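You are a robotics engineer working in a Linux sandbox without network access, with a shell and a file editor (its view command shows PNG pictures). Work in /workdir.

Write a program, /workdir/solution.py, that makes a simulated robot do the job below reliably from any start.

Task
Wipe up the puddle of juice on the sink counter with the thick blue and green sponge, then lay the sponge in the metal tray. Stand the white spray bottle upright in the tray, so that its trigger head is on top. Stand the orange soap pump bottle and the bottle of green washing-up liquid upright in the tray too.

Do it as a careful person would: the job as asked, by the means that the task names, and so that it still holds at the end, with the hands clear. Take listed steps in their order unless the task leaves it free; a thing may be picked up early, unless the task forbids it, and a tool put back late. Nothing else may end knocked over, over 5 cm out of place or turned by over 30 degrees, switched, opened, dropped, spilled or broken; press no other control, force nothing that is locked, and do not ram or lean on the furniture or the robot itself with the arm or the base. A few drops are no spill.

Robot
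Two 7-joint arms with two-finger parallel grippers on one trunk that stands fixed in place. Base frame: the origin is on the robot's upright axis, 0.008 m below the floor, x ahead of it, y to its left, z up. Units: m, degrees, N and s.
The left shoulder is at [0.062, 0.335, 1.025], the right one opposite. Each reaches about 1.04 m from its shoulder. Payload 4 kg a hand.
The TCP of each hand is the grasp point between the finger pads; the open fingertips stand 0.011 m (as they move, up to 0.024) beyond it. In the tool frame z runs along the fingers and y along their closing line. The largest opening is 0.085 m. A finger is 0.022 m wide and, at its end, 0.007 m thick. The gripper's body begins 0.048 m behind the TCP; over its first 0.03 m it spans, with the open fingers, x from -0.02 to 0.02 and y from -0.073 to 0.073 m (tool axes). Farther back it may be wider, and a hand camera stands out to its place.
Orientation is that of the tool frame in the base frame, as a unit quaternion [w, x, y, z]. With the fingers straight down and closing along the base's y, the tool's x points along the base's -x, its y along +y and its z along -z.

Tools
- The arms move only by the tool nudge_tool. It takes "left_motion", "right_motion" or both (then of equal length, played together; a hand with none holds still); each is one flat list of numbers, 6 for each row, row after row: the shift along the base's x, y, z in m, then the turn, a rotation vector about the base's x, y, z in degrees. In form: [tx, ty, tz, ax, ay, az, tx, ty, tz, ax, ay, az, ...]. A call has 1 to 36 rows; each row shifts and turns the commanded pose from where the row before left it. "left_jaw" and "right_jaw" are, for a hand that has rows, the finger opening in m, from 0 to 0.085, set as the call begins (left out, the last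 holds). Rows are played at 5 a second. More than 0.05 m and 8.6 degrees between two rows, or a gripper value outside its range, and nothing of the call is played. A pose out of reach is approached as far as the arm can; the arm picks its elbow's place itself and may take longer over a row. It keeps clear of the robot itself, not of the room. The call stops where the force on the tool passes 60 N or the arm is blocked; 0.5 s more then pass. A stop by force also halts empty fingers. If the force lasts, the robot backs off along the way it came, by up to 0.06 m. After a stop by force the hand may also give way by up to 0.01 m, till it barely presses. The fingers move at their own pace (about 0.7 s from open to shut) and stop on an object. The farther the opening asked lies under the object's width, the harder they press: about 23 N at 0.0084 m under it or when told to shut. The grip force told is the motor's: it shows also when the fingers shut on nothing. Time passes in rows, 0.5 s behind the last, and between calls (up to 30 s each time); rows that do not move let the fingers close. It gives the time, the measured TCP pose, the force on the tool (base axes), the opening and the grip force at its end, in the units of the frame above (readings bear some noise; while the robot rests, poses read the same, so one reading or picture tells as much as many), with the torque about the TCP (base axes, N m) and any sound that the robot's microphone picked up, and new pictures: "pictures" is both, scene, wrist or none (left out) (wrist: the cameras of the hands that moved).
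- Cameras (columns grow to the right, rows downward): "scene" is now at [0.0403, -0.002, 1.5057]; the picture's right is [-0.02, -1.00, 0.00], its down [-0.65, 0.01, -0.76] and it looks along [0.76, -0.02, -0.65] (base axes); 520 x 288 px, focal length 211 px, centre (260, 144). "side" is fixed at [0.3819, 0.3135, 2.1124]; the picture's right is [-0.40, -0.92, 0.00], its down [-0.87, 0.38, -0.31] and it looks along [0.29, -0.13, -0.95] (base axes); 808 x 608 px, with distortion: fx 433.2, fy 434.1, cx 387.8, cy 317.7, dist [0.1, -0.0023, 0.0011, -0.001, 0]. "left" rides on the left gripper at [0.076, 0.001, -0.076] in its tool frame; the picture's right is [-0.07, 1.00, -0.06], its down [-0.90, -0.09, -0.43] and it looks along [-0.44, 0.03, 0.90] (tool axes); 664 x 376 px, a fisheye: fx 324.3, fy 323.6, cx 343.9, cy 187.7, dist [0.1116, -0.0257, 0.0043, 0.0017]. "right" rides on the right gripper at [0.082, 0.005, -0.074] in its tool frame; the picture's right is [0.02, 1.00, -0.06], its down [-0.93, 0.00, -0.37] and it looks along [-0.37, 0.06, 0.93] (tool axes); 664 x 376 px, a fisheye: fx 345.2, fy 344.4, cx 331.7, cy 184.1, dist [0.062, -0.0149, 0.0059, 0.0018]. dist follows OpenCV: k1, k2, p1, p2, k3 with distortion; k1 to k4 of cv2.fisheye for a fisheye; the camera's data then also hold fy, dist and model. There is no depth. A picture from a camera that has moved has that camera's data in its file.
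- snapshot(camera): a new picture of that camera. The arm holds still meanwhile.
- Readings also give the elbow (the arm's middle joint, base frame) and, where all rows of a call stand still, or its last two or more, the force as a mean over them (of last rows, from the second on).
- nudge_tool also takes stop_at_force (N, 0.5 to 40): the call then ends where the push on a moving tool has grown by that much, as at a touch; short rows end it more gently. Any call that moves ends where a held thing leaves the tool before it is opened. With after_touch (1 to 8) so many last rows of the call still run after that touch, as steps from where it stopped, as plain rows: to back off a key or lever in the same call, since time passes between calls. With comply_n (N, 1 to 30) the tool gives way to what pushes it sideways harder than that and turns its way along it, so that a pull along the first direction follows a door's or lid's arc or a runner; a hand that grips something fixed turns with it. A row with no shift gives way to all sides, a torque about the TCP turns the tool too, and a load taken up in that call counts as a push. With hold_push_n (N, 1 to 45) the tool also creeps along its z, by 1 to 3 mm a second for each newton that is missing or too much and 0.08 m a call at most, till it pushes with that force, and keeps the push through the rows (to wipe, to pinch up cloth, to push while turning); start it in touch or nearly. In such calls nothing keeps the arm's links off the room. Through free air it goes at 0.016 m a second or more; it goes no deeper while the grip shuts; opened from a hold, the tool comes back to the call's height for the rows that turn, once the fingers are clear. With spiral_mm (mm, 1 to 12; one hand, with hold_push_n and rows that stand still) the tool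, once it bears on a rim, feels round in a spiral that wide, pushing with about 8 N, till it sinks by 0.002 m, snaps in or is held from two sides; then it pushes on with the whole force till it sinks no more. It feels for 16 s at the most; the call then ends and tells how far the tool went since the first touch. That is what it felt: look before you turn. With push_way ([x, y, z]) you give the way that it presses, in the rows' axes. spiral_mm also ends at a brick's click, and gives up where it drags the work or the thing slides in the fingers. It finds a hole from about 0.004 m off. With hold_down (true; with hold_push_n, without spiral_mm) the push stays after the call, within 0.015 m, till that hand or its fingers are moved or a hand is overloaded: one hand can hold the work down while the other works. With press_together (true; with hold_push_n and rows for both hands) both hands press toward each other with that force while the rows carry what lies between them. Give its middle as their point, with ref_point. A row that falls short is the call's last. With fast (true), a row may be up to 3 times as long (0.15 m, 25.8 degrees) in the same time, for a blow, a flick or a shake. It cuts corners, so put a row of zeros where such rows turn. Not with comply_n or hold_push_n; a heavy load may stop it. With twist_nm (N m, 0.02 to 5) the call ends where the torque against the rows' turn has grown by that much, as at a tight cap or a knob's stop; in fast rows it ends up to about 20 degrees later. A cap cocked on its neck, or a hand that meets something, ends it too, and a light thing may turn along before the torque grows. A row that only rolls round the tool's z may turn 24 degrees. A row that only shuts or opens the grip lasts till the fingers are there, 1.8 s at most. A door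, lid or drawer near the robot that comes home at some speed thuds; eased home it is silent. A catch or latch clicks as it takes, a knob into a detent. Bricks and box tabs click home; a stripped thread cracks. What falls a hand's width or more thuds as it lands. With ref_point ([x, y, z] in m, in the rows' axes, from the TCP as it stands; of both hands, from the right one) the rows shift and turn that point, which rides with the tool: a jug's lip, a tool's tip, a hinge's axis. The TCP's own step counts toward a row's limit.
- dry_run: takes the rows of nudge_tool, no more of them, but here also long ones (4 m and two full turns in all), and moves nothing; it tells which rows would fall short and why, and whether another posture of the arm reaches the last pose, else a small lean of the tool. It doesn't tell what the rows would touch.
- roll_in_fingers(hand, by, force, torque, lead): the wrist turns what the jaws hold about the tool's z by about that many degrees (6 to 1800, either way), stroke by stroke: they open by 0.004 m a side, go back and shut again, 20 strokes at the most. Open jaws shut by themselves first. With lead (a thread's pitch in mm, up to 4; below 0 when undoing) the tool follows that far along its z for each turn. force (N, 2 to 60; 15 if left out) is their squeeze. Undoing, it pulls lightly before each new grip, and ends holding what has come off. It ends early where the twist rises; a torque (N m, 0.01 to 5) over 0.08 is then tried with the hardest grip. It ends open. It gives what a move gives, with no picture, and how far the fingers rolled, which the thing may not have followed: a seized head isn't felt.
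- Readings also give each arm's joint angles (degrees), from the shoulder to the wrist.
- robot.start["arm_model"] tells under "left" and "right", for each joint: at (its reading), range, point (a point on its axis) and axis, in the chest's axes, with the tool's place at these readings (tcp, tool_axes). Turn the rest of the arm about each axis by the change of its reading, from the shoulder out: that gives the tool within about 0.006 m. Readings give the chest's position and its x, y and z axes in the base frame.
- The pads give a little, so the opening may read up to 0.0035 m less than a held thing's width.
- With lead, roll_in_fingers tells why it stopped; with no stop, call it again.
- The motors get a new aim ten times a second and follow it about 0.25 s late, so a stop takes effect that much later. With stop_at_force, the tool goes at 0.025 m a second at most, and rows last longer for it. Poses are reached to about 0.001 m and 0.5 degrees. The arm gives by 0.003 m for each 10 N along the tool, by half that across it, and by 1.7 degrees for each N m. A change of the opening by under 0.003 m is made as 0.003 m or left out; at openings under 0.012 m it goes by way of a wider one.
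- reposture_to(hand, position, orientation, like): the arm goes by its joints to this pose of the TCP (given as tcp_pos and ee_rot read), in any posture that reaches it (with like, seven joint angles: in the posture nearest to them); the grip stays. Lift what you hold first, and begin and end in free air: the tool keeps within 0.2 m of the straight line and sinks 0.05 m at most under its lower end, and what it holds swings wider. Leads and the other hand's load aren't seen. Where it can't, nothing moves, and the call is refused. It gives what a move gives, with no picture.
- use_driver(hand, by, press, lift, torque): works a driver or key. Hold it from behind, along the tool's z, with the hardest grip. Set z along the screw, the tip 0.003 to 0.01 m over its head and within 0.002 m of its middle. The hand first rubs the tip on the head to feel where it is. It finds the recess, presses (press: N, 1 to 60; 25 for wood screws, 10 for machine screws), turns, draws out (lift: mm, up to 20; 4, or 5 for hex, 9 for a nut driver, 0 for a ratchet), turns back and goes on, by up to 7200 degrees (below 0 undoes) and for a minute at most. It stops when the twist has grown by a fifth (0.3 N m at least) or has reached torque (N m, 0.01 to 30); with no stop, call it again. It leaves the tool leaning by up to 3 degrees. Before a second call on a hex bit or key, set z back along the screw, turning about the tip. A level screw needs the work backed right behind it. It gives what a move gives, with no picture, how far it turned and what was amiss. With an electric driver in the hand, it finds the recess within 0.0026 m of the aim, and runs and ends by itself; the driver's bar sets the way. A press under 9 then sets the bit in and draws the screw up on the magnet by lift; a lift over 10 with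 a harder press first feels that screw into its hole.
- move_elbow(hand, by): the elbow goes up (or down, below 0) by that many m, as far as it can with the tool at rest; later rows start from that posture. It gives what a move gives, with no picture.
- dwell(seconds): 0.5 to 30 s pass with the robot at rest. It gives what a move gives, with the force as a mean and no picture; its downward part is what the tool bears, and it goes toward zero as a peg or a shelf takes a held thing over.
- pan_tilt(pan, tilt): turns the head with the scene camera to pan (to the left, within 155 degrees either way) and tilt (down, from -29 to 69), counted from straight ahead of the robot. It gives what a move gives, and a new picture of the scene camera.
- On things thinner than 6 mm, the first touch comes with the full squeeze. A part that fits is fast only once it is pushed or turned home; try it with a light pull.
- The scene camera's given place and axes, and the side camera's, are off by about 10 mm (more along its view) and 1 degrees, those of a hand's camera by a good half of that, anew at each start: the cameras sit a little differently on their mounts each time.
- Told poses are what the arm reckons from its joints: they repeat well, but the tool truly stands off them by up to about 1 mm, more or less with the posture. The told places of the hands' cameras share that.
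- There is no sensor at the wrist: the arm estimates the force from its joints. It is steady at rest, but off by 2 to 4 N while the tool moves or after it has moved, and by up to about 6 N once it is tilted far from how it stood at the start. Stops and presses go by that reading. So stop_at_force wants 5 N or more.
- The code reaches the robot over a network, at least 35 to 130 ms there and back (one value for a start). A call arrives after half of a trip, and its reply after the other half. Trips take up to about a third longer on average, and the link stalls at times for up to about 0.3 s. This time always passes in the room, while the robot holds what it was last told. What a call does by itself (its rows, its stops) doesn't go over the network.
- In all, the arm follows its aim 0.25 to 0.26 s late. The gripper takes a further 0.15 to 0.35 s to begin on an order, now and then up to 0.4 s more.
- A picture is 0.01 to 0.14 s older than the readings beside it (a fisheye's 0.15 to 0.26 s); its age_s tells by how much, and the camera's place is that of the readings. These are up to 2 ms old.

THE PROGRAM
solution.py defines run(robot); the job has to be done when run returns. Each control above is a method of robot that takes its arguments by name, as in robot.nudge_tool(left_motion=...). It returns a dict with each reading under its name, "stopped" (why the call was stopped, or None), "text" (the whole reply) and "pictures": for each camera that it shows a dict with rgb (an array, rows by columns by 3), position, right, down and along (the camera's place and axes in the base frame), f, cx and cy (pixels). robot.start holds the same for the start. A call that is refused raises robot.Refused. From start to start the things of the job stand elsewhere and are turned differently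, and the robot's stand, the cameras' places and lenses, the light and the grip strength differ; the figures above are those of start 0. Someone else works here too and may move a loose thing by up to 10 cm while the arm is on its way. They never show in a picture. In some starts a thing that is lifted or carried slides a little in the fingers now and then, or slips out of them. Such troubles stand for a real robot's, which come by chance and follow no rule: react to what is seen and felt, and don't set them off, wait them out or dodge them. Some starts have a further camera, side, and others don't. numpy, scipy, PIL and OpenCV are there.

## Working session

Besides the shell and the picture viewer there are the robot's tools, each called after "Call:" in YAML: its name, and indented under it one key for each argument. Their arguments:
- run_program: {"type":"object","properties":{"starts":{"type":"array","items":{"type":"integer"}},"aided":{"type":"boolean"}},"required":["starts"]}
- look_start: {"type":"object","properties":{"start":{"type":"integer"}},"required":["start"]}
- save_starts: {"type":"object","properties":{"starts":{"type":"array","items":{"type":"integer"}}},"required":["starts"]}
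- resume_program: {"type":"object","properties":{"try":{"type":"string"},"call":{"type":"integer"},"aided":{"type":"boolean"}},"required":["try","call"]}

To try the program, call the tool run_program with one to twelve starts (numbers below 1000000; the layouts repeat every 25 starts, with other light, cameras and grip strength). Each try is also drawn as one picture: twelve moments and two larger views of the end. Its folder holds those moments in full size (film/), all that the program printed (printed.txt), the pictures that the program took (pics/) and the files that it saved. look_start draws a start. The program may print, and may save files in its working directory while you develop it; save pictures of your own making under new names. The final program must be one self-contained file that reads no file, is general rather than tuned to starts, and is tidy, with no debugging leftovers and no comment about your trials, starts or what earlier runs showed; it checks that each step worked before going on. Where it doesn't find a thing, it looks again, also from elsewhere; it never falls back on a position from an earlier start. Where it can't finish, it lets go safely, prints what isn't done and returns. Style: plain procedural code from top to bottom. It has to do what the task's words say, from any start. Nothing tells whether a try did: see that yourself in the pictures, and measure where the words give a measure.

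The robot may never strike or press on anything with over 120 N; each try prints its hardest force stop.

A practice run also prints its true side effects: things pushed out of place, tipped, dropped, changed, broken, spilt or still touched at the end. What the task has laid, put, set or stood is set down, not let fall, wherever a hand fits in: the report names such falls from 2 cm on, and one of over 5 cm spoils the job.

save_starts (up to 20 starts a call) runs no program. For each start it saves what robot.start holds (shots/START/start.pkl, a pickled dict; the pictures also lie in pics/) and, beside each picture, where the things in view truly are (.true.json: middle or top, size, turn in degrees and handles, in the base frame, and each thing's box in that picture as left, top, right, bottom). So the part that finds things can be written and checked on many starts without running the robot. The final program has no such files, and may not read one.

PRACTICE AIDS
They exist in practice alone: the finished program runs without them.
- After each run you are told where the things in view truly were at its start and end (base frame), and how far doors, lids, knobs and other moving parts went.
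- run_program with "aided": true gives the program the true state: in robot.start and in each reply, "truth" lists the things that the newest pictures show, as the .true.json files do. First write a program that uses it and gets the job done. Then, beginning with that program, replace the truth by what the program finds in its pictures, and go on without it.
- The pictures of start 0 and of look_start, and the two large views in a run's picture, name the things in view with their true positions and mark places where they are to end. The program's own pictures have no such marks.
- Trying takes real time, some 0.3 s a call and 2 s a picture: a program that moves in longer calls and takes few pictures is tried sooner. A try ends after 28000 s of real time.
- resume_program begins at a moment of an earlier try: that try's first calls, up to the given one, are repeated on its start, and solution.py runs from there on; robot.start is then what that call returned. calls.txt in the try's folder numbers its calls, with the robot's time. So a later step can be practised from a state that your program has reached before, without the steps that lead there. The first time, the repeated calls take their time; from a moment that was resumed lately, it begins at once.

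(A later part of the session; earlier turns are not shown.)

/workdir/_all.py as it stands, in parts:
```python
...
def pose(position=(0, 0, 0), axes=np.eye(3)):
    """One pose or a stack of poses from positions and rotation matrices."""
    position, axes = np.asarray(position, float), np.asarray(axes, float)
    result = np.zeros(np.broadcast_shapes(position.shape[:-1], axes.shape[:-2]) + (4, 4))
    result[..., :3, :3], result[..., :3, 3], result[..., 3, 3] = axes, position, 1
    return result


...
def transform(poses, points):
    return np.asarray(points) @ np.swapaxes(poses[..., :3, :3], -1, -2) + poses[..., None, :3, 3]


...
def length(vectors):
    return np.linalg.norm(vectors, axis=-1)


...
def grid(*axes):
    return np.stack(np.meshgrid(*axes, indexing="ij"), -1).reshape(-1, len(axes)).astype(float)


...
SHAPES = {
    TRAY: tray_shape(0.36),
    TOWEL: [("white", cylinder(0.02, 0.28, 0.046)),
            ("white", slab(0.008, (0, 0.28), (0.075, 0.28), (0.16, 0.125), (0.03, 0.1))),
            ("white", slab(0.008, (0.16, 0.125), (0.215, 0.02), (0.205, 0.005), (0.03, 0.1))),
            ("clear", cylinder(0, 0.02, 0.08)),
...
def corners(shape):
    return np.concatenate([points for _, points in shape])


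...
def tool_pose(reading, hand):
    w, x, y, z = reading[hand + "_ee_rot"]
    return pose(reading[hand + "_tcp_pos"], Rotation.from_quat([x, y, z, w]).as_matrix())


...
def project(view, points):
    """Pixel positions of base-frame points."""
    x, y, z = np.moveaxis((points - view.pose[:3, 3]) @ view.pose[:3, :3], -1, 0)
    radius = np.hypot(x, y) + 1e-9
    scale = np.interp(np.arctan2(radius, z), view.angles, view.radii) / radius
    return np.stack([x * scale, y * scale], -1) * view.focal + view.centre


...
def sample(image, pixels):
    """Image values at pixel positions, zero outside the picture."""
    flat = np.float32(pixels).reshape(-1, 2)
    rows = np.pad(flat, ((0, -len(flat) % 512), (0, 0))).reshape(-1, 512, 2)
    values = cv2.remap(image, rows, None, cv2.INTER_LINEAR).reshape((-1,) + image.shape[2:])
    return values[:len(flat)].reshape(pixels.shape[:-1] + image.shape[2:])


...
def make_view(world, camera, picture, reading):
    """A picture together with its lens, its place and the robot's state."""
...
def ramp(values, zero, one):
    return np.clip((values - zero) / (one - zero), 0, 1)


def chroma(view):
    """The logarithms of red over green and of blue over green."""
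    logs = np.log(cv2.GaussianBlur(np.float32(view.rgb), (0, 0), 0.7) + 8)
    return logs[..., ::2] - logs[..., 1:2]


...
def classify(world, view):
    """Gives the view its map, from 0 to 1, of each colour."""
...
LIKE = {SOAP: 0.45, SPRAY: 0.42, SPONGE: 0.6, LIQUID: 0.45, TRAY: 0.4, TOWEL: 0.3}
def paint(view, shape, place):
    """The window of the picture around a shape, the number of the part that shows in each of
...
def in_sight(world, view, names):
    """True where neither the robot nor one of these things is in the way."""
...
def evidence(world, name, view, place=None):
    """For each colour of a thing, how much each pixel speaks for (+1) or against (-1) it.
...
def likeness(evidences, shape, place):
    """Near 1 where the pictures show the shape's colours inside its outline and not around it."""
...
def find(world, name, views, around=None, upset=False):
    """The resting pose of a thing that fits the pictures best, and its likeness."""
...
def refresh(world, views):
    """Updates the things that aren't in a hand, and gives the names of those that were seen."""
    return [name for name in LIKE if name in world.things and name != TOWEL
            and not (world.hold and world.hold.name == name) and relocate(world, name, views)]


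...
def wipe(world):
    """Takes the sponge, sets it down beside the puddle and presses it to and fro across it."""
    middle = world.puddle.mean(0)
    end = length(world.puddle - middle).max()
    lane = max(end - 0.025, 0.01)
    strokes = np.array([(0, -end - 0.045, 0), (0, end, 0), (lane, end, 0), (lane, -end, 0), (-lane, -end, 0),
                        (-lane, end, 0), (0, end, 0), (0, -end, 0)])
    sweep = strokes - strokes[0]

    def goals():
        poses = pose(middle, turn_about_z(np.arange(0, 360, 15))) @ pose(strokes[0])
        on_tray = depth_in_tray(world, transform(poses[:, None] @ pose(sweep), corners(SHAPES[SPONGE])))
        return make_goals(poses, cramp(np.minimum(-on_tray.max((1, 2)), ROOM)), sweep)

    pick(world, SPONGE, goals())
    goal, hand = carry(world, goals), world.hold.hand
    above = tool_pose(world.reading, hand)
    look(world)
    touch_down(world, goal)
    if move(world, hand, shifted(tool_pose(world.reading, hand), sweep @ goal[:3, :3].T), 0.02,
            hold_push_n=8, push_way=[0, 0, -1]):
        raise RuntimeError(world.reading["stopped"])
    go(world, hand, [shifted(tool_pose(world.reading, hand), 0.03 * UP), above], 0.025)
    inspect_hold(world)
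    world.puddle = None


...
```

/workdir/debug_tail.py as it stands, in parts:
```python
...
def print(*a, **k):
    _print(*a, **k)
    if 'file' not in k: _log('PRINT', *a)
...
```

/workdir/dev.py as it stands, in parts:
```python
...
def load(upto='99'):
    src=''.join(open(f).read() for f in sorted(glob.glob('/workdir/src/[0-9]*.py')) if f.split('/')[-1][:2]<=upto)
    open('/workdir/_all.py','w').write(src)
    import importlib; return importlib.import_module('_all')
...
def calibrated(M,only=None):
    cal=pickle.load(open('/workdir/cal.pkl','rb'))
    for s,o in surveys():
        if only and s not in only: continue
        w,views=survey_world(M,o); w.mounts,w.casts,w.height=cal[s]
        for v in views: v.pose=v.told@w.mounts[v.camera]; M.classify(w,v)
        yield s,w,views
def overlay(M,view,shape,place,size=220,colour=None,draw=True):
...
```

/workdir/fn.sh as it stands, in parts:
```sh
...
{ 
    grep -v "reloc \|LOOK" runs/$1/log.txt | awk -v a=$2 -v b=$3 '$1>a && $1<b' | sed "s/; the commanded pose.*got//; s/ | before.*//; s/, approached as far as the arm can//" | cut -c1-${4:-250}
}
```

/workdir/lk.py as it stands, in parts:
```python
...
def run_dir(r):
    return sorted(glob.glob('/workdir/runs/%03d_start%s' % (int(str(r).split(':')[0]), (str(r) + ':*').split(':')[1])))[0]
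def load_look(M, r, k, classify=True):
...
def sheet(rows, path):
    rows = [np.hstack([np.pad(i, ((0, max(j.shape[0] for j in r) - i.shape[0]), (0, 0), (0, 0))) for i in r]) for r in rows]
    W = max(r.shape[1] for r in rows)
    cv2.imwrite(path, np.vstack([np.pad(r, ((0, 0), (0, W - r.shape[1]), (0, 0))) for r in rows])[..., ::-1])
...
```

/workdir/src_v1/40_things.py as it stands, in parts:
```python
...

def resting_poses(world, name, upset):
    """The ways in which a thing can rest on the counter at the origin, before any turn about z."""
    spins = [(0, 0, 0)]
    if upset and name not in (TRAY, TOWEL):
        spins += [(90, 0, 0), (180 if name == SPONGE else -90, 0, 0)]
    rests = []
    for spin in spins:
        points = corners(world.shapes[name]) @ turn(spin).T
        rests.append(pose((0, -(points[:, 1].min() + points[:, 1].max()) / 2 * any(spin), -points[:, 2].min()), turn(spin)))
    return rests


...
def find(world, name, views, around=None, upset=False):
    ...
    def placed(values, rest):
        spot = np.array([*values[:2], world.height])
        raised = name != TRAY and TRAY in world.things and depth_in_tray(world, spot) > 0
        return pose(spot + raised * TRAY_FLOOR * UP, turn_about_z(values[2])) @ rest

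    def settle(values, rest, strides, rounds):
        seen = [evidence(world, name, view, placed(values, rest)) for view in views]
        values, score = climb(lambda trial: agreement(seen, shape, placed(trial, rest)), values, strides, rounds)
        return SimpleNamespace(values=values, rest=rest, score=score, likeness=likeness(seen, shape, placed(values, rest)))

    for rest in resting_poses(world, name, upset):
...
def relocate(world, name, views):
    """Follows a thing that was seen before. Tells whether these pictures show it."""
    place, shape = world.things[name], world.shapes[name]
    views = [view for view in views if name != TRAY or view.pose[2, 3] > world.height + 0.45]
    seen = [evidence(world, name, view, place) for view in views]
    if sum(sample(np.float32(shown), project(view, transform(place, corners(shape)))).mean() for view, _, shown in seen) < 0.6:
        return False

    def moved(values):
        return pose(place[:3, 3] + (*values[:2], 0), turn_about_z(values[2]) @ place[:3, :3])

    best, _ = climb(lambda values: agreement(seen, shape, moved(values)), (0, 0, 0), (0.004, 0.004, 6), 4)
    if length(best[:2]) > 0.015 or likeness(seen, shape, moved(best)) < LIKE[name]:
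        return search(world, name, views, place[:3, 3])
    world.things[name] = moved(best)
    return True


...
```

View /workdir/v/lk.png

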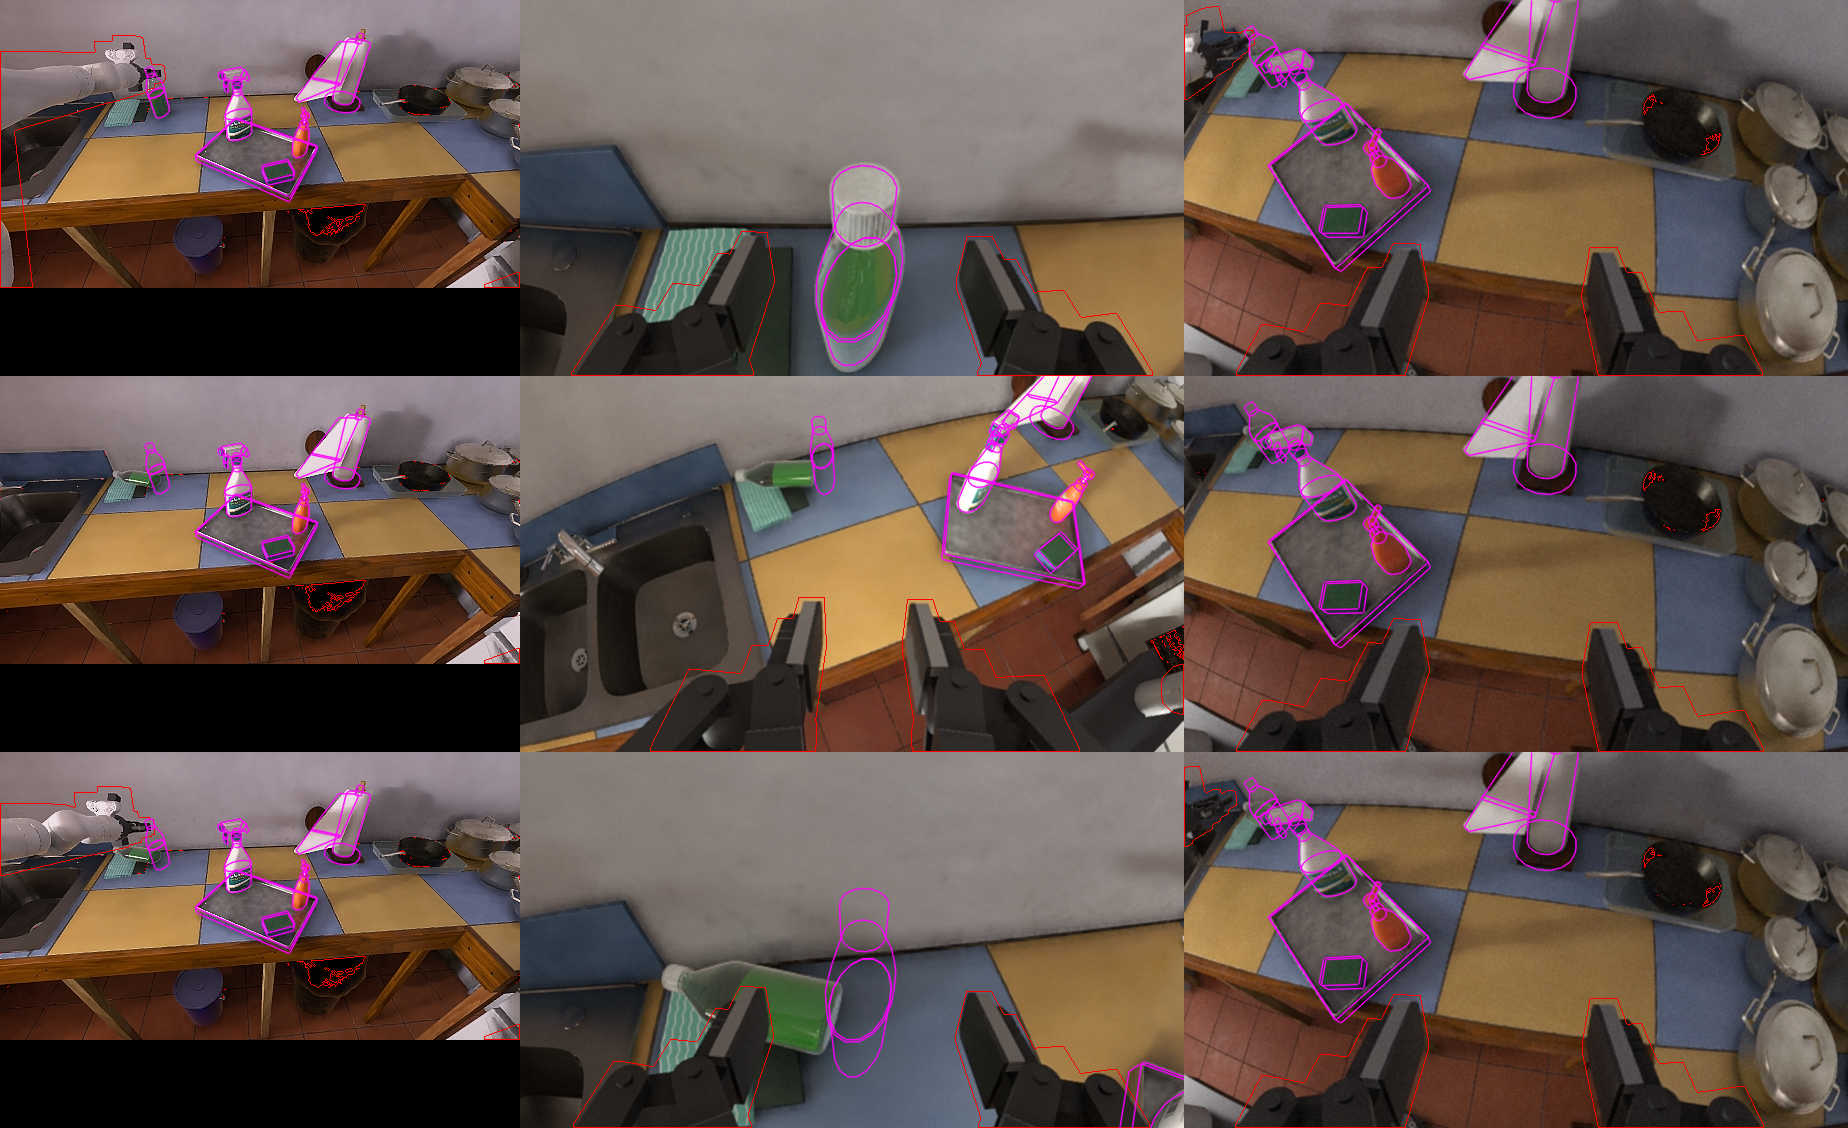

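```bash
cd /workdir && cat > solution.py <<'EOF'
def run(robot):
    def show(r):
        print(r['clock'], r['left_tcp_pos'], r['left_force'], r['left_width'], r['stopped'], r.get('heard'), [(t['centre'], t['tilt']) for t in r['truth'] if t['name'] == 'washing-up liquid bottle'])
        return r
    r = show(robot.nudge_tool(left_motion=[0, 0, 0.046 / 5, 0, 0, 0] * 5 + [0] * 6))
    if not r['stopped']:
        r = show(robot.nudge_tool(left_motion=[-0.011, -0.004, 0, 0, 0, 0] * 15 + [0] * 6))
    show(robot.dwell(seconds=1))
EOF
```

```text
(no output)
```

Call:
resume_program:
  try: "012_start7"
  call: 253
  aided: true

```text
start 7: the program ran to its end; ended at 361 s after 2 calls; force stops 0; side effects: none; picture: runs/013_start7/film.png
truly, at the start (base frame, m): sponge middle [0.524, 0.368, 0.929]; baking tray middle [0.647, -0.087, 0.925], turned 55.0 degrees; spray bottle middle [0.675, -0.419, 1.047], turned -69.0 degrees; hand soap bottle middle [0.985, -0.147, 0.981], turned 88.0 degrees; washing-up liquid bottle middle [0.952, 0.301, 1.014], turned 158.0 degrees; spray bottle trigger middle [0.662, -0.385, 1.137], turned to -0.0 degrees (shut 0.0, open 20.0)
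truly, at the end (base frame, m): sponge middle [0.539, -0.142, 0.933]; baking tray middle [0.647, -0.087, 0.925], turned 55.0 degrees; spray bottle middle [0.759, -0.026, 1.051], turned -66.0 degrees; hand soap bottle middle [0.633, -0.237, 0.986], turned 124.0 degrees; washing-up liquid bottle middle [0.953, 0.303, 1.014], turned 156.0 degrees; washing-up liquid cap middle [0.953, 0.303, 1.107], turned 156.0 degrees; scouring pad middle [0.968, 0.391, 0.916], turned -177.0 degrees; dish cloth middle [0.969, 0.475, 0.918], its own corners [[1.062, 0.525, 0.915], [0.873, 0.516, 0.915], [0.873, 0.511, 0.921], [1.06, 0.523, 0.921]], 58% lying open; spray bottle trigger middle [0.744, 0.008, 1.141], turned to -0.0 degrees (shut 0.0, open 20.0)
truly, parts that move: spray bottle trigger turns from 0 (shut) to 20 (open) degrees: -0 at the start, -0 to -0 on the way, -0 at the end; hanging paper towel turns from 0 (shut) to 50 (open) degrees: -0 at the start, -0 to -0 on the way, -0 at the end; hand soap pump slides from 0 (shut) to 12 (open) mm: -0 at the start, -0 to -0 on the way, -0 at the end
359.2 [0.9481, 0.3021, 1.1507] [-0.8, 0.5, 1.7] 0.0 stopped in row 6 (left hand): the held thing left the tool; the commanded pose is now the measured one None [([0.953, 0.307, 1.015], 3)]
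360.8 [0.9481, 0.3021, 1.1506] [-0.8, 0.6, 1.7] 0.0 None None [([0.953, 0.303, 1.014], 0)]
```

```bash
cd /workdir && cat > t22.py <<'EOF'
import lk, dev, numpy as np, cv2, sys
M = dev.load()
rows = [[], [], [], []]
for s in (1, 6, 7, 8, 9, 10, 11, 12):
    r = '12:%d' % s
    log = open(lk.run_dir(r) + '/log.txt').read().split('\n')
    i = next(i for i, l in enumerate(log) if 'hold_push' in l)
    k = int([l for l in log[:i] if 'LOOK' in l][-1].split()[2])
    w, vs, t = lk.load_look(M, r, k, False); mid = w.puddle.mean(0)
    g = M.grid(np.arange(0.09, -0.09, -0.001), np.arange(0.09, -0.09, -0.001), [0]).reshape(180, 180, 3) + mid
    hand = w.hold.hand; out = np.int32((mid - w.puddle)[:, 1::-1] * 1000 + 90)
    for row, (kk, cam) in zip(rows, ((1, 'left'), (k, hand), (k + 1, hand), (k + 1, 'scene'))):
        v = next(v for v in lk.load_look(M, r, kk, False)[1] if v.camera == cam)
        im = M.sample(v.rgb, M.project(v, g)).copy()
        for p in out[::3]: cv2.circle(im, tuple(map(int, p)), 1, (255, 0, 255), -1)
        cv2.putText(im, '%d %s' % (s, v.camera), (2, 12), 0, 0.4, (255, 255, 255)); row.append(im)
lk.sheet(rows, 'v/lk.png')
EOF
python3 t22.py
```

```text
(no output)
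```

View /workdir/v/lk.png

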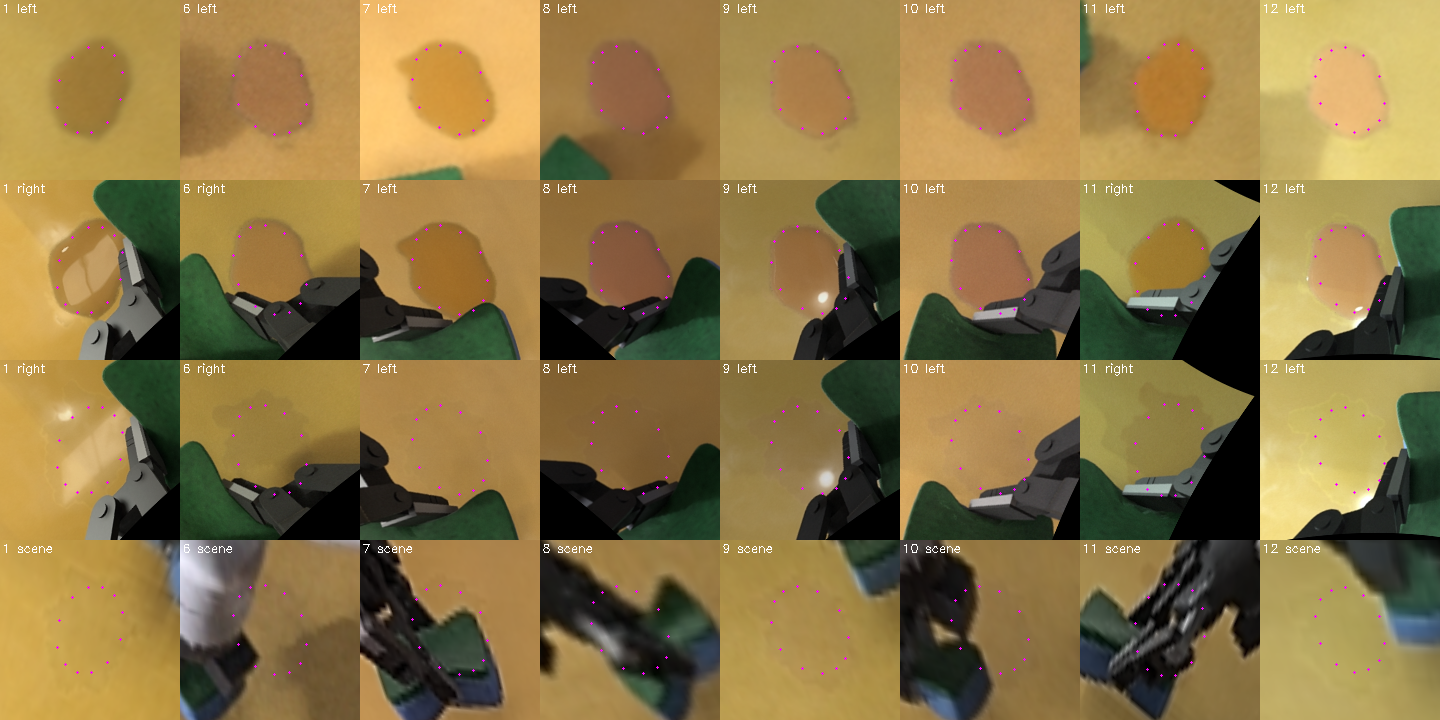

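```bash
cd /workdir && cat >> src/45_puddle.py <<'EOF'


def redness(world, views):
    """For the visible points of the puddle's place, how much redder they are than the tile around."""
    middle = world.puddle.mean(0)
    scales = np.r_[np.sqrt(np.linspace(0.02, 0.9, 12)), 1.4, 1.5, 1.6]
    points = middle + scales[:, None, None] * (world.puddle - middle)
    total = weights = 0
    for view in views:
        pixels = project(view, points)
        shown = cv2.erode(np.float32(in_sight(world, view, world.things)), np.ones((5, 5), np.uint8))
        shown = (sample(shown, pixels) > 0.99) & (sample(view.colours["warm"], pixels) > 0.5)
        red = sample(chroma(view), pixels)[..., 0]
        if shown[12:].sum() > 20:
            weight = shown[:12] * view.focal[0] / length(middle - view.pose[:3, 3])
            total, weights = total + weight * (red[:12] - np.median(red[12:][shown[12:]])), weights + weight
    return np.extract(weights, total / np.maximum(weights, 1))
EOF
cat > t23.py <<'EOF'
import lk, dev, numpy as np, cv2, sys, pickle
M = dev.load()
def f(x, ref): return 'n%3d med %.3f p97 %.3f left %.2f' % (len(x), np.median(x), np.percentile(x, 97), np.mean(x > 0.6 * ref)) if len(x) else 'none'
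for r in ['12:%d' % s for s in (1, 6, 7, 8, 9, 10, 11, 12)] + ['10:%d' % s for s in (0, 2, 3, 4)] + ['8:5']:
    log = open(lk.run_dir(r) + '/log.txt').read().split('\n')
    i = next(i for i, l in enumerate(log) if 'hold_push' in l)
    k = int([l for l in log[:i] if 'LOOK' in l][-1].split()[2])
    w2 = lk.load_look(M, r, 2, False)[0]
    x = M.redness(w2, lk.load_look(M, r, 1)[1]); ref = np.median(x)
    print(r, f(x, ref), '|', ' | '.join(f(M.redness(*lk.load_look(M, r, kk)[:2]), ref) for kk in (k, k + 1)))
w = lk.load_look(M, '8:5', 3, False)[0]
for rd, p in pickle.load(open('runs/009_start5/exp.pkl', 'rb')):
    w.things[M.SPONGE] = M.tool_pose(rd, 'left') @ np.linalg.inv(w.hold.grip)
    print(f(M.redness(w, [M.classify(w, M.make_view(w, c, q, rd)) for c, q in p.items()]), ref))
W = pickle.load(open('worlds.pkl', 'rb'))
for s, w, vs in dev.calibrated(M):
    w.things, w.shapes, w.puddle = W[s].things, W[s].shapes, W[s].puddle
    print(s, '%.3f' % np.median(M.redness(w, vs[2:])), end='; ')
EOF
python3 t23.py
```

```text
12:1 n432 med 0.075 p97 0.083 left 0.98 | n432 med 0.036 p97 0.079 left 0.43 | n432 med -0.036 p97 -0.007 left 0.00
12:6 n432 med 0.079 p97 0.092 left 0.94 | n401 med 0.092 p97 0.106 left 0.95 | n404 med -0.003 p97 0.020 left 0.00
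12:7 n432 med 0.076 p97 0.091 left 0.97 | n424 med 0.105 p97 0.120 left 1.00 | n432 med -0.002 p97 0.008 left 0.00
12:8 n432 med 0.107 p97 0.120 left 0.94 | n341 med 0.120 p97 0.136 left 0.99 | n366 med 0.005 p97 0.016 left 0.00
12:9 n432 med 0.134 p97 0.145 left 0.98 | n432 med 0.133 p97 0.153 left 0.97 | n432 med 0.018 p97 0.029 left 0.00
12:10 n432 med 0.117 p97 0.129 left 0.97 | n432 med 0.120 p97 0.136 left 0.98 | n432 med 0.005 p97 0.013 left 0.00
12:11 n432 med 0.168 p97 0.187 left 0.99 | n251 med 0.162 p97 0.174 left 1.00 | n270 med 0.029 p97 0.040 left 0.00
12:12 n432 med 0.140 p97 0.148 left 0.99 | n423 med 0.143 p97 0.156 left 1.00 | n430 med -0.009 p97 -0.002 left 0.00
10:0 n432 med 0.053 p97 0.060 left 0.91 | n432 med 0.049 p97 0.070 left 0.84 | n365 med -0.009 p97 -0.001 left 0.00
10:2 n432 med 0.075 p97 0.082 left 0.96 | n392 med 0.088 p97 0.100 left 0.99 | n362 med 0.014 p97 0.022 left 0.00
10:3 n432 med 0.063 p97 0.074 left 0.94 | n432 med 0.077 p97 0.098 left 0.97 | n339 med 0.003 p97 0.027 left 0.00
10:4 n432 med 0.067 p97 0.076 left 0.97 | n289 med 0.093 p97 0.110 left 0.98 | n251 med -0.020 p97 -0.014 left 0.00Traceback (most recent call last):
  File "/workdir/t23.py", line 10, in <module>
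    print(r, f(x, ref), '|', ' | '.join(f(M.redness(*lk.load_look(M, r, kk)[:2]), ref) for kk in (k, k + 1)))
                             ~~~~~~~~~~^^^^^^^^^^^^^^^^^^^^^^^^^^^^^^^^^^^^^^^^^^^^^^^^^^^^^^^^^^^^^^^^^^^^^
  File "/workdir/t23.py", line 10, in <genexpr>
    print(r, f(x, ref), '|', ' | '.join(f(M.redness(*lk.load_look(M, r, kk)[:2]), ref) for kk in (k, k + 1)))
                                          ~~~~~~~~~^^^^^^^^^^^^^^^^^^^^^^^^^^^^^
  File "/workdir/_all.py", line 753, in redness
    middle = world.puddle.mean(0)
             ^^^^^^^^^^^^^^^^^
AttributeError: 'NoneType' object has no attribute 'mean'
```

```bash
cd /workdir && sed -i "s/^for r in .*/for r in ['8:5']:/; s/for kk in (k, k + 1)/for kk in (k,)/" t23.py && python3 t23.py
```

```text
8:5 n432 med 0.221 p97 0.234 left 0.98 | n432 med 0.162 p97 0.214 left 0.63
n393 med 0.172 p97 0.191 left 0.96
n394 med 0.129 p97 0.164 left 0.48
n390 med 0.039 p97 0.124 left 0.02
n393 med 0.034 p97 0.046 left 0.00
0 0.054; 1 0.074; 2 0.076; 3 0.062; 4 0.062; 5 0.219; 6 0.082; 7 0.076; 8 0.108; 9 0.137; 10 0.119; 11 0.169; 13 0.158; 14 0.067; 15 0.036; 16 0.057; 18 0.001; 19 0.018; 
```

```bash
cd /workdir && cat > t24.py <<'EOF'
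"""True and false likeness on parked looks."""
import lk, dev, numpy as np, cv2, sys, pickle, glob
M = dev.load(); tiles = []
for r in sys.argv[2:]:
    n = len(glob.glob(lk.run_dir(r) + '/look*.pkl')); line = {}; used = 0
    for k in range(1, n + 1):
        w, vs, t = lk.load_look(M, r, k, False)
        if min(w.reading[h + '_tcp_pos'][2] for h in M.HANDS) < 1.4 or (used >= 2 and k < n): continue
        used += 1
        w, vs, t = lk.load_look(M, r, k)
        if k == 1:
            w2 = lk.load_look(M, r, 2, False)[0]; w.things, w.shapes = w2.things, w2.shapes
        M.refresh(w, vs)
        for name in (M.SOAP, M.SPRAY, M.SPONGE, M.LIQUID, M.TRAY):
            p = w.things[name]
            q = M.likeness([M.evidence(w, name, v, p) for v in vs], w.shapes[name], p)
            hid = [M.SimpleNamespace(**dict(vars(v), hidden=cv2.dilate(np.uint8(~M.in_sight(w, v, [name])), np.ones((5, 5), np.uint8)) > 0)) for v in vs]
            fp, fq = M.find(w, name, hid, None, True)
            line.setdefault(name[:4], []).append('%2d/%2d' % (q * 100, fq * 100))
            if fq > M.LIKE[name] - 0.02:
                im = dev.overlay(M, vs[1 if fp[1, 3] > 0 else 2], w.shapes[name], fp, 120)[..., ::-1].copy(); cv2.putText(im, '%s %.2f' % (r, fq), (2, 12), 0, 0.4, (255, 255, 255)); tiles.append(im)
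    print(r, ' | '.join(k + ' ' + ' '.join(v) for k, v in line.items()), flush=True)
if tiles: lk.sheet([tiles[i:i + 12] for i in range(0, len(tiles), 12)], 'v/f%s.png' % sys.argv[1])
EOF
export OMP_NUM_THREADS=1 OPENBLAS_NUM_THREADS=1; rm -f v/f[ab].png; python3 t24.py a 12:1 12:6 12:7 12:8 12:9 12:10 & sleep 1; python3 t24.py b 12:11 12:12 10:0 10:2 10:3 10:4 8:5; wait; python3 -c "
import cv2,lk,glob; lk.sheet([[cv2.imread(f)[...,::-1]] for f in sorted(glob.glob('v/f[ab].png'))],'v/lk.png')"
```

```text
12:1 soap 80/37 81/36 69/37 | spra 76/32 75/30 66/24 | spon 89/ 0 88/ 0 87/ 0 | wash 72/17 73/17 69/17 | tray 87/28 86/21 70/24
12:11 soap 74/31 72/24 71/19 | spra 77/ 2 73/18 59/28 | spon 89/ 0 90/ 0 90/ 0 | wash 71/15 71/16 71/16 | tray 88/30 84/29 70/31
12:6 soap 83/ 0 80/28 73/32 | spra 81/33 81/ 3 58/29 | spon 84/ 0 89/ 0 87/ 0 | wash 70/ 9 69/15 69/15 | tray 91/42 89/29 66/29
12:12 soap 59/-5 60/ 0 60/ 0 | spra 79/43 79/35 76/32 | spon 85/ 0 84/ 0 83/ 0 | wash 71/16 72/12 72/12 | tray 92/38 88/33 88/34
12:7 soap 78/37 82/36 68/44 | spra 71/ 8 69/23 62/33 | spon 87/ 0 89/-3 88/65 | wash 72/10 72/13 60/15 | tray 88/34 86/30 75/31
10:0 soap 82/42 78/45 75/42 | spra 79/30 73/31 62/34 | spon 89/ 0 73/ 0 79/ 0 | wash 70/10 69/18 72/28 | tray 89/34 80/30 72/26
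12:8 soap 80/21 77/ 0 63/39 | spra 73/15 69/16 58/ 9 | spon 85/ 0 88/ 0 88/ 0 | wash 68/11 69/17 69/18 | tray 89/25 88/25 75/26
10:2 soap 63/41 64/ 0 62/ 0 | spra 76/24 72/29 67/28 | spon 90/ 1 85/ 0 84/ 0 | wash 69/18 71/18 69/ 1 | tray 88/25 87/32 71/28
10:3 soap 56/40 55/38 | spra 70/ 5 67/29 | spon 85/ 0 83/ 0 | wash 66/15 69/15 | tray 89/28 88/24
12:9 soap 63/ 0 60/ 0 58/ 0 | spra 73/13 69/31 67/27 | spon 85/ 0 85/ 0 84/-7 | wash 70/ 5 71/18 71/16 | tray 86/27 81/28 78/29
10:4 soap 78/28 76/28 76/26 | spra 80/ 7 77/22 68/ 8 | spon 83/ 0 79/ 0 84/ 0 | wash 73/-11 73/-11 73/17 | tray 92/27 92/36 92/36
12:10 soap 78/ 0 76/ 0 74/ 0 | spra 76/ 6 71/28 64/21 | spon 86/ 0 71/ 0 69/-2 | wash 67/10 66/18 69/18 | tray 89/26 87/29 72/32
8:5 soap 63/ 0 59/31 58/ 0 | spra 75/18 72/14 64/25 | spon 84/ 0 82/ 0 81/25 | wash 68/17 68/15 72/17 | tray 85/24 81/32 75/30
```

```bash
cd /workdir && cat > t25.py <<'EOF'
import lk, dev, numpy as np, cv2, sys, pickle, glob
M = dev.load(); W = pickle.load(open('worlds.pkl', 'rb')); tiles=[]
for s, w, vs in dev.calibrated(M):
    w0 = W[s]; line = '%2d' % s
    for v in vs[2:5:1][:2]:
        c = M.chroma(v) - w.casts[v.camera]
        win, parts, span = M.paint(v, M.SHAPES[M.SOAP], w0.things[M.SOAP]); m = cv2.erode(np.uint8(parts == 1), np.ones((3, 3))) > 0
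        side = np.cross(M.UP, w0.wallward)
        wood = (w0.front - 0.018) * w0.wallward + np.linspace(-0.3, 0.3, 30)[:, None] * side + w0.height * M.UP
        mid = w0.puddle.mean(0); ring = mid + 1.6 * (w0.puddle - mid)
        f = lambda x: '%4.2f %5.2f' % tuple(np.median(x, 0))
        line += ' | %s cast %s soap %s v%3d tile %s wood %s pud %s' % (v.camera[0], f([w.casts[v.camera]]), f(c[win][m]), np.median(v.rgb[win][m].max(1)), f(M.sample(c, M.project(v, ring))), f(M.sample(c, M.project(v, wood))), f(M.sample(c, M.project(v, (mid + w0.puddle) / 2)))[:4])
    print(line)
EOF
python3 t25.py
```

```text
 0 | s cast -0.04  0.06 soap 0.83 -0.72 v229 tile 0.23 -0.56 wood 0.54 -0.72 pud 0.27 | r cast -0.03 -0.07 soap 0.81 -0.94 v173 tile 0.00  0.00 wood 0.36 -0.41 pud 0.00
 1 | s cast 0.01 -0.03 soap 0.84 -0.82 v150 tile 0.20 -0.70 wood 0.45 -0.67 pud 0.28 | r cast 0.03 -0.05 soap 0.83 -0.72 v143 tile 0.20 -0.68 wood 0.01 -0.07 pud 0.27
 2 | s cast 0.06  0.01 soap 0.52 -0.66 v207 tile 0.17 -0.57 wood 0.42 -0.78 pud 0.24 | r cast 0.00  0.00 soap 0.56 -0.65 v205 tile 0.18 -0.59 wood 0.43 -0.66 pud 0.25
 3 | s cast 0.04  0.03 soap 0.66 -0.53 v123 tile 0.23 -0.64 wood 0.53 -0.69 pud 0.30 | r cast -0.04 -0.08 soap 0.53 -0.52 v135 tile 0.17 -0.54 wood 0.33 -0.34 pud 0.23
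 4 | s cast -0.02  0.04 soap 0.67 -0.90 v165 tile 0.18 -0.54 wood 0.04 -0.05 pud 0.24 | r cast 0.03 -0.04 soap 0.71 -0.73 v177 tile 0.00  0.00 wood 0.02 -0.04 pud 0.00
 5 | s cast 0.01 -0.02 soap 0.67 -0.56 v116 tile 0.15 -0.51 wood 0.39 -0.68 pud 0.35 | r cast -0.06  0.01 soap 0.77 -1.19 v129 tile 0.14 -0.65 wood 0.38 -0.79 pud 0.37
 6 | s cast 0.02  0.06 soap 0.67 -0.79 v239 tile 0.18 -0.59 wood 0.45 -0.91 pud 0.25 | r cast 0.02 -0.10 soap 0.73 -0.83 v145 tile 0.18 -0.64 wood 0.43 -0.71 pud 0.25
 7 | s cast 0.10  0.04 soap 0.71 -0.80 v218 tile 0.17 -0.58 wood 0.45 -0.85 pud 0.24 | r cast 0.06 -0.01 soap 0.72 -0.58 v186 tile 0.17 -0.50 wood 0.40 -0.49 pud 0.24
 8 | s cast 0.01 -0.02 soap 0.74 -0.98 v175 tile 0.21 -0.53 wood 0.46 -0.63 pud 0.30 | r cast 0.09 -0.03 soap 0.71 -1.30 v155 tile 0.17 -0.56 wood 0.41 -0.62 pud 0.28
 9 | s cast -0.00 -0.06 soap 0.47 -0.49 v191 tile 0.17 -0.58 wood 0.44 -0.78 pud 0.30 | r cast -0.01 -0.08 soap 0.63 -0.86 v165 tile 0.15 -0.65 wood 0.39 -0.73 pud 0.28
10 | s cast 0.02  0.02 soap 0.75 -0.64 v146 tile 0.19 -0.57 wood 0.46 -0.76 pud 0.30 | r cast 0.03 -0.07 soap 0.80 -1.04 v167 tile 0.18 -0.70 wood 0.46 -0.79 pud 0.31
11 | s cast -0.00  0.02 soap 0.71 -1.03 v148 tile 0.19 -0.58 wood 0.38 -0.59 pud 0.36 | r cast -0.07 -0.06 soap 0.62 -0.87 v144 tile 0.14 -0.53 wood 0.00  0.00 pud 0.31
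13 | s cast 0.12 -0.00 soap 0.68 -1.04 v139 tile 0.15 -0.70 wood 0.40 -1.15 pud 0.31 | r cast 0.01 -0.05 soap 0.73 -0.79 v134 tile 0.17 -0.60 wood 0.43 -0.68 pud 0.32
14 | s cast 0.06  0.03 soap 0.52 -0.74 v200 tile 0.14 -0.56 wood 0.39 -0.76 pud 0.20 | r cast 0.08  0.03 soap 0.62 -0.84 v179 tile 0.16 -0.62 wood 0.41 -0.68 pud 0.23
15 | s cast -0.04 -0.02 soap 0.79 -0.91 v133 tile 0.21 -0.67 wood 0.52 -1.01 pud 0.24 | r cast 0.07  0.02 soap 0.66 -0.61 v143 tile 0.00  0.00 wood 0.39 -0.46 pud 0.00
16 | s cast -0.06 -0.10 soap 0.70 -0.95 v179 tile 0.20 -0.75 wood 0.50 -1.16 pud 0.26 | r cast -0.01 -0.04 soap 0.65 -0.60 v152 tile 0.17 -0.52 wood 0.43 -0.62 pud 0.22
18 | s cast -0.00  0.01 soap 0.78 -0.95 v144 tile 0.18 -0.56 wood 0.46 -0.81 pud 0.19 | r cast 0.06 -0.04 soap 0.69 -0.40 v139 tile 0.18 -0.40 wood 0.42 -0.46 pud 0.18
19 | s cast 0.15  0.03 soap 0.67 -0.80 v169 tile 0.18 -0.49 wood 0.40 -0.48 pud 0.20 | r cast 0.05 -0.01 soap 0.72 -1.34 v132 tile 0.08 -0.30 wood 0.01 -0.09 pud 0.03
```

```bash
cd /workdir && cat > t26.py <<'EOF'
import lk, dev, numpy as np, cv2, sys, pickle, glob
M = dev.load(); W = pickle.load(open('worlds.pkl', 'rb')); tiles=[]
for s, w, vs in dev.calibrated(M):
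    w0 = W[s]; vs = vs[2:]; name = M.SOAP
    hid = [M.SimpleNamespace(**dict(vars(v), hidden=cv2.dilate(np.uint8(~M.in_sight(w0, v, [name])), np.ones((5, 5), np.uint8)) > 0)) for v in vs]
    w0.things = {}
    p, q = M.find(w0, name, vs); fp, fq = M.find(w0, name, hid); lp, lq = M.find(w0, name, hid, None, True)
    print(s, '%.2f %.2f %.2f;' % (q, fq, lq), end=' ')
    if lq > 0.4:
        for v in vs[1 if lp[1, 3] > 0 else 2], vs[0]:
            im = dev.overlay(M, v, w.shapes[name], lp, 120)[..., ::-1].copy(); cv2.putText(im, '%s %.2f' % (s, lq), (2, 12), 0, 0.4, (255, 255, 255)); tiles.append(im)
lk.sheet([tiles[i:i + 10] for i in range(0, len(tiles), 10)], 'v/lk.png')
EOF
python3 t26.py
```

```text
0 0.82 0.60 0.60; 1 0.82 0.00 0.40; 2 0.63 0.41 0.41; 3 0.57 0.40 0.40; 4 0.77 0.69 0.69; 5 0.66 0.16 0.35; 6 0.82 0.39 0.39; 7 0.81 0.40 0.40; 8 0.79 0.21 0.24; 9 0.62 0.29 0.29; 10 0.78 0.00 0.00; 11 0.76 0.00 0.37; 13 0.72 0.00 0.00; 14 0.68 0.34 0.34; 15 0.72 0.59 0.59; 16 0.75 0.16 0.33; 18 0.68 0.00 0.00; 19 0.72 0.36 0.43; 
```

View /workdir/v/lk.png

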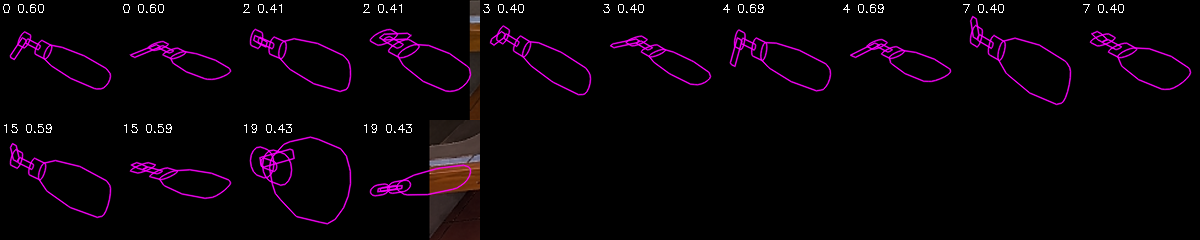

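```bash
cd /workdir && python3 - <<'EOF'
p='src/40_things.py'; s=open(p).read()
s=s.replace('''def resting_poses(''','''def sightings(evidences, shape, place):
    """In how many of the pictures a shape would show; a part of it counts as a part."""
    points = transform(place, corners(shape))
    return sum(sample(np.float32(shown), project(view, points)).mean() for view, _, shown in evidences)


def resting_poses(''')
s=s.replace('''        return SimpleNamespace(values=values, rest=rest, score=score, likeness=likeness(seen, shape, placed(values, rest)))
''','''        place = placed(values, rest)
        return SimpleNamespace(values=values, rest=rest, score=score,
                               likeness=likeness(seen, shape, place) * ramp(sightings(seen, shape, place), 0, 0.5 * len(views)))
''')
s=s.replace('''    if sum(sample(np.float32(shown), project(view, transform(place, corners(shape)))).mean() for view, _, shown in seen) < 0.6:
''','''    if sightings(seen, shape, place) < 0.6:
''')
open(p,'w').write(s)
EOF
sed -i 's/^lk.sheet/if tiles: lk.sheet/; s/print(s, .%.2f %.2f %.2f;. % (q, fq, lq), end=. .)/print(s, "%.2f %.2f %.2f" % (q, fq, lq), np.round(lp[:2,3],2), end="; ")/' t26.py; python3 t26.py
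```

```text
0 0.82 0.07 0.29 [0.44 0.25]; 1 0.82 0.00 0.40 [0.71 0.11]; 2 0.63 0.03 0.11 [0.41 0.53]; 3 0.57 0.25 0.25 [0.48 0.9 ]; 4 0.77 0.20 0.26 [0.45 0.4 ]; 5 0.66 0.07 0.04 [0.39 1.41]; 6 0.82 0.02 0.11 [0.54 0.72]; 7 0.81 0.07 0.26 [0.41 0.37]; 8 0.79 0.21 0.21 [0.38 0.94]; 9 0.62 0.10 0.10 [0.4  1.03]; 10 0.78 0.00 0.00 [0.39 0.67]; 11 0.76 0.00 0.21 [1.06 0.49]; 13 0.72 0.00 0.00 [ 0.37 -1.04]; 14 0.68 0.07 0.15 [0.53 0.82]; 15 0.72 0.08 0.20 [0.45 0.4 ]; 16 0.75 0.00 0.08 [0.38 1.41]; 18 0.68 0.00 0.00 [-0.1   0.77]; 19 0.72 0.10 0.10 [0.52 0.87]; 
```

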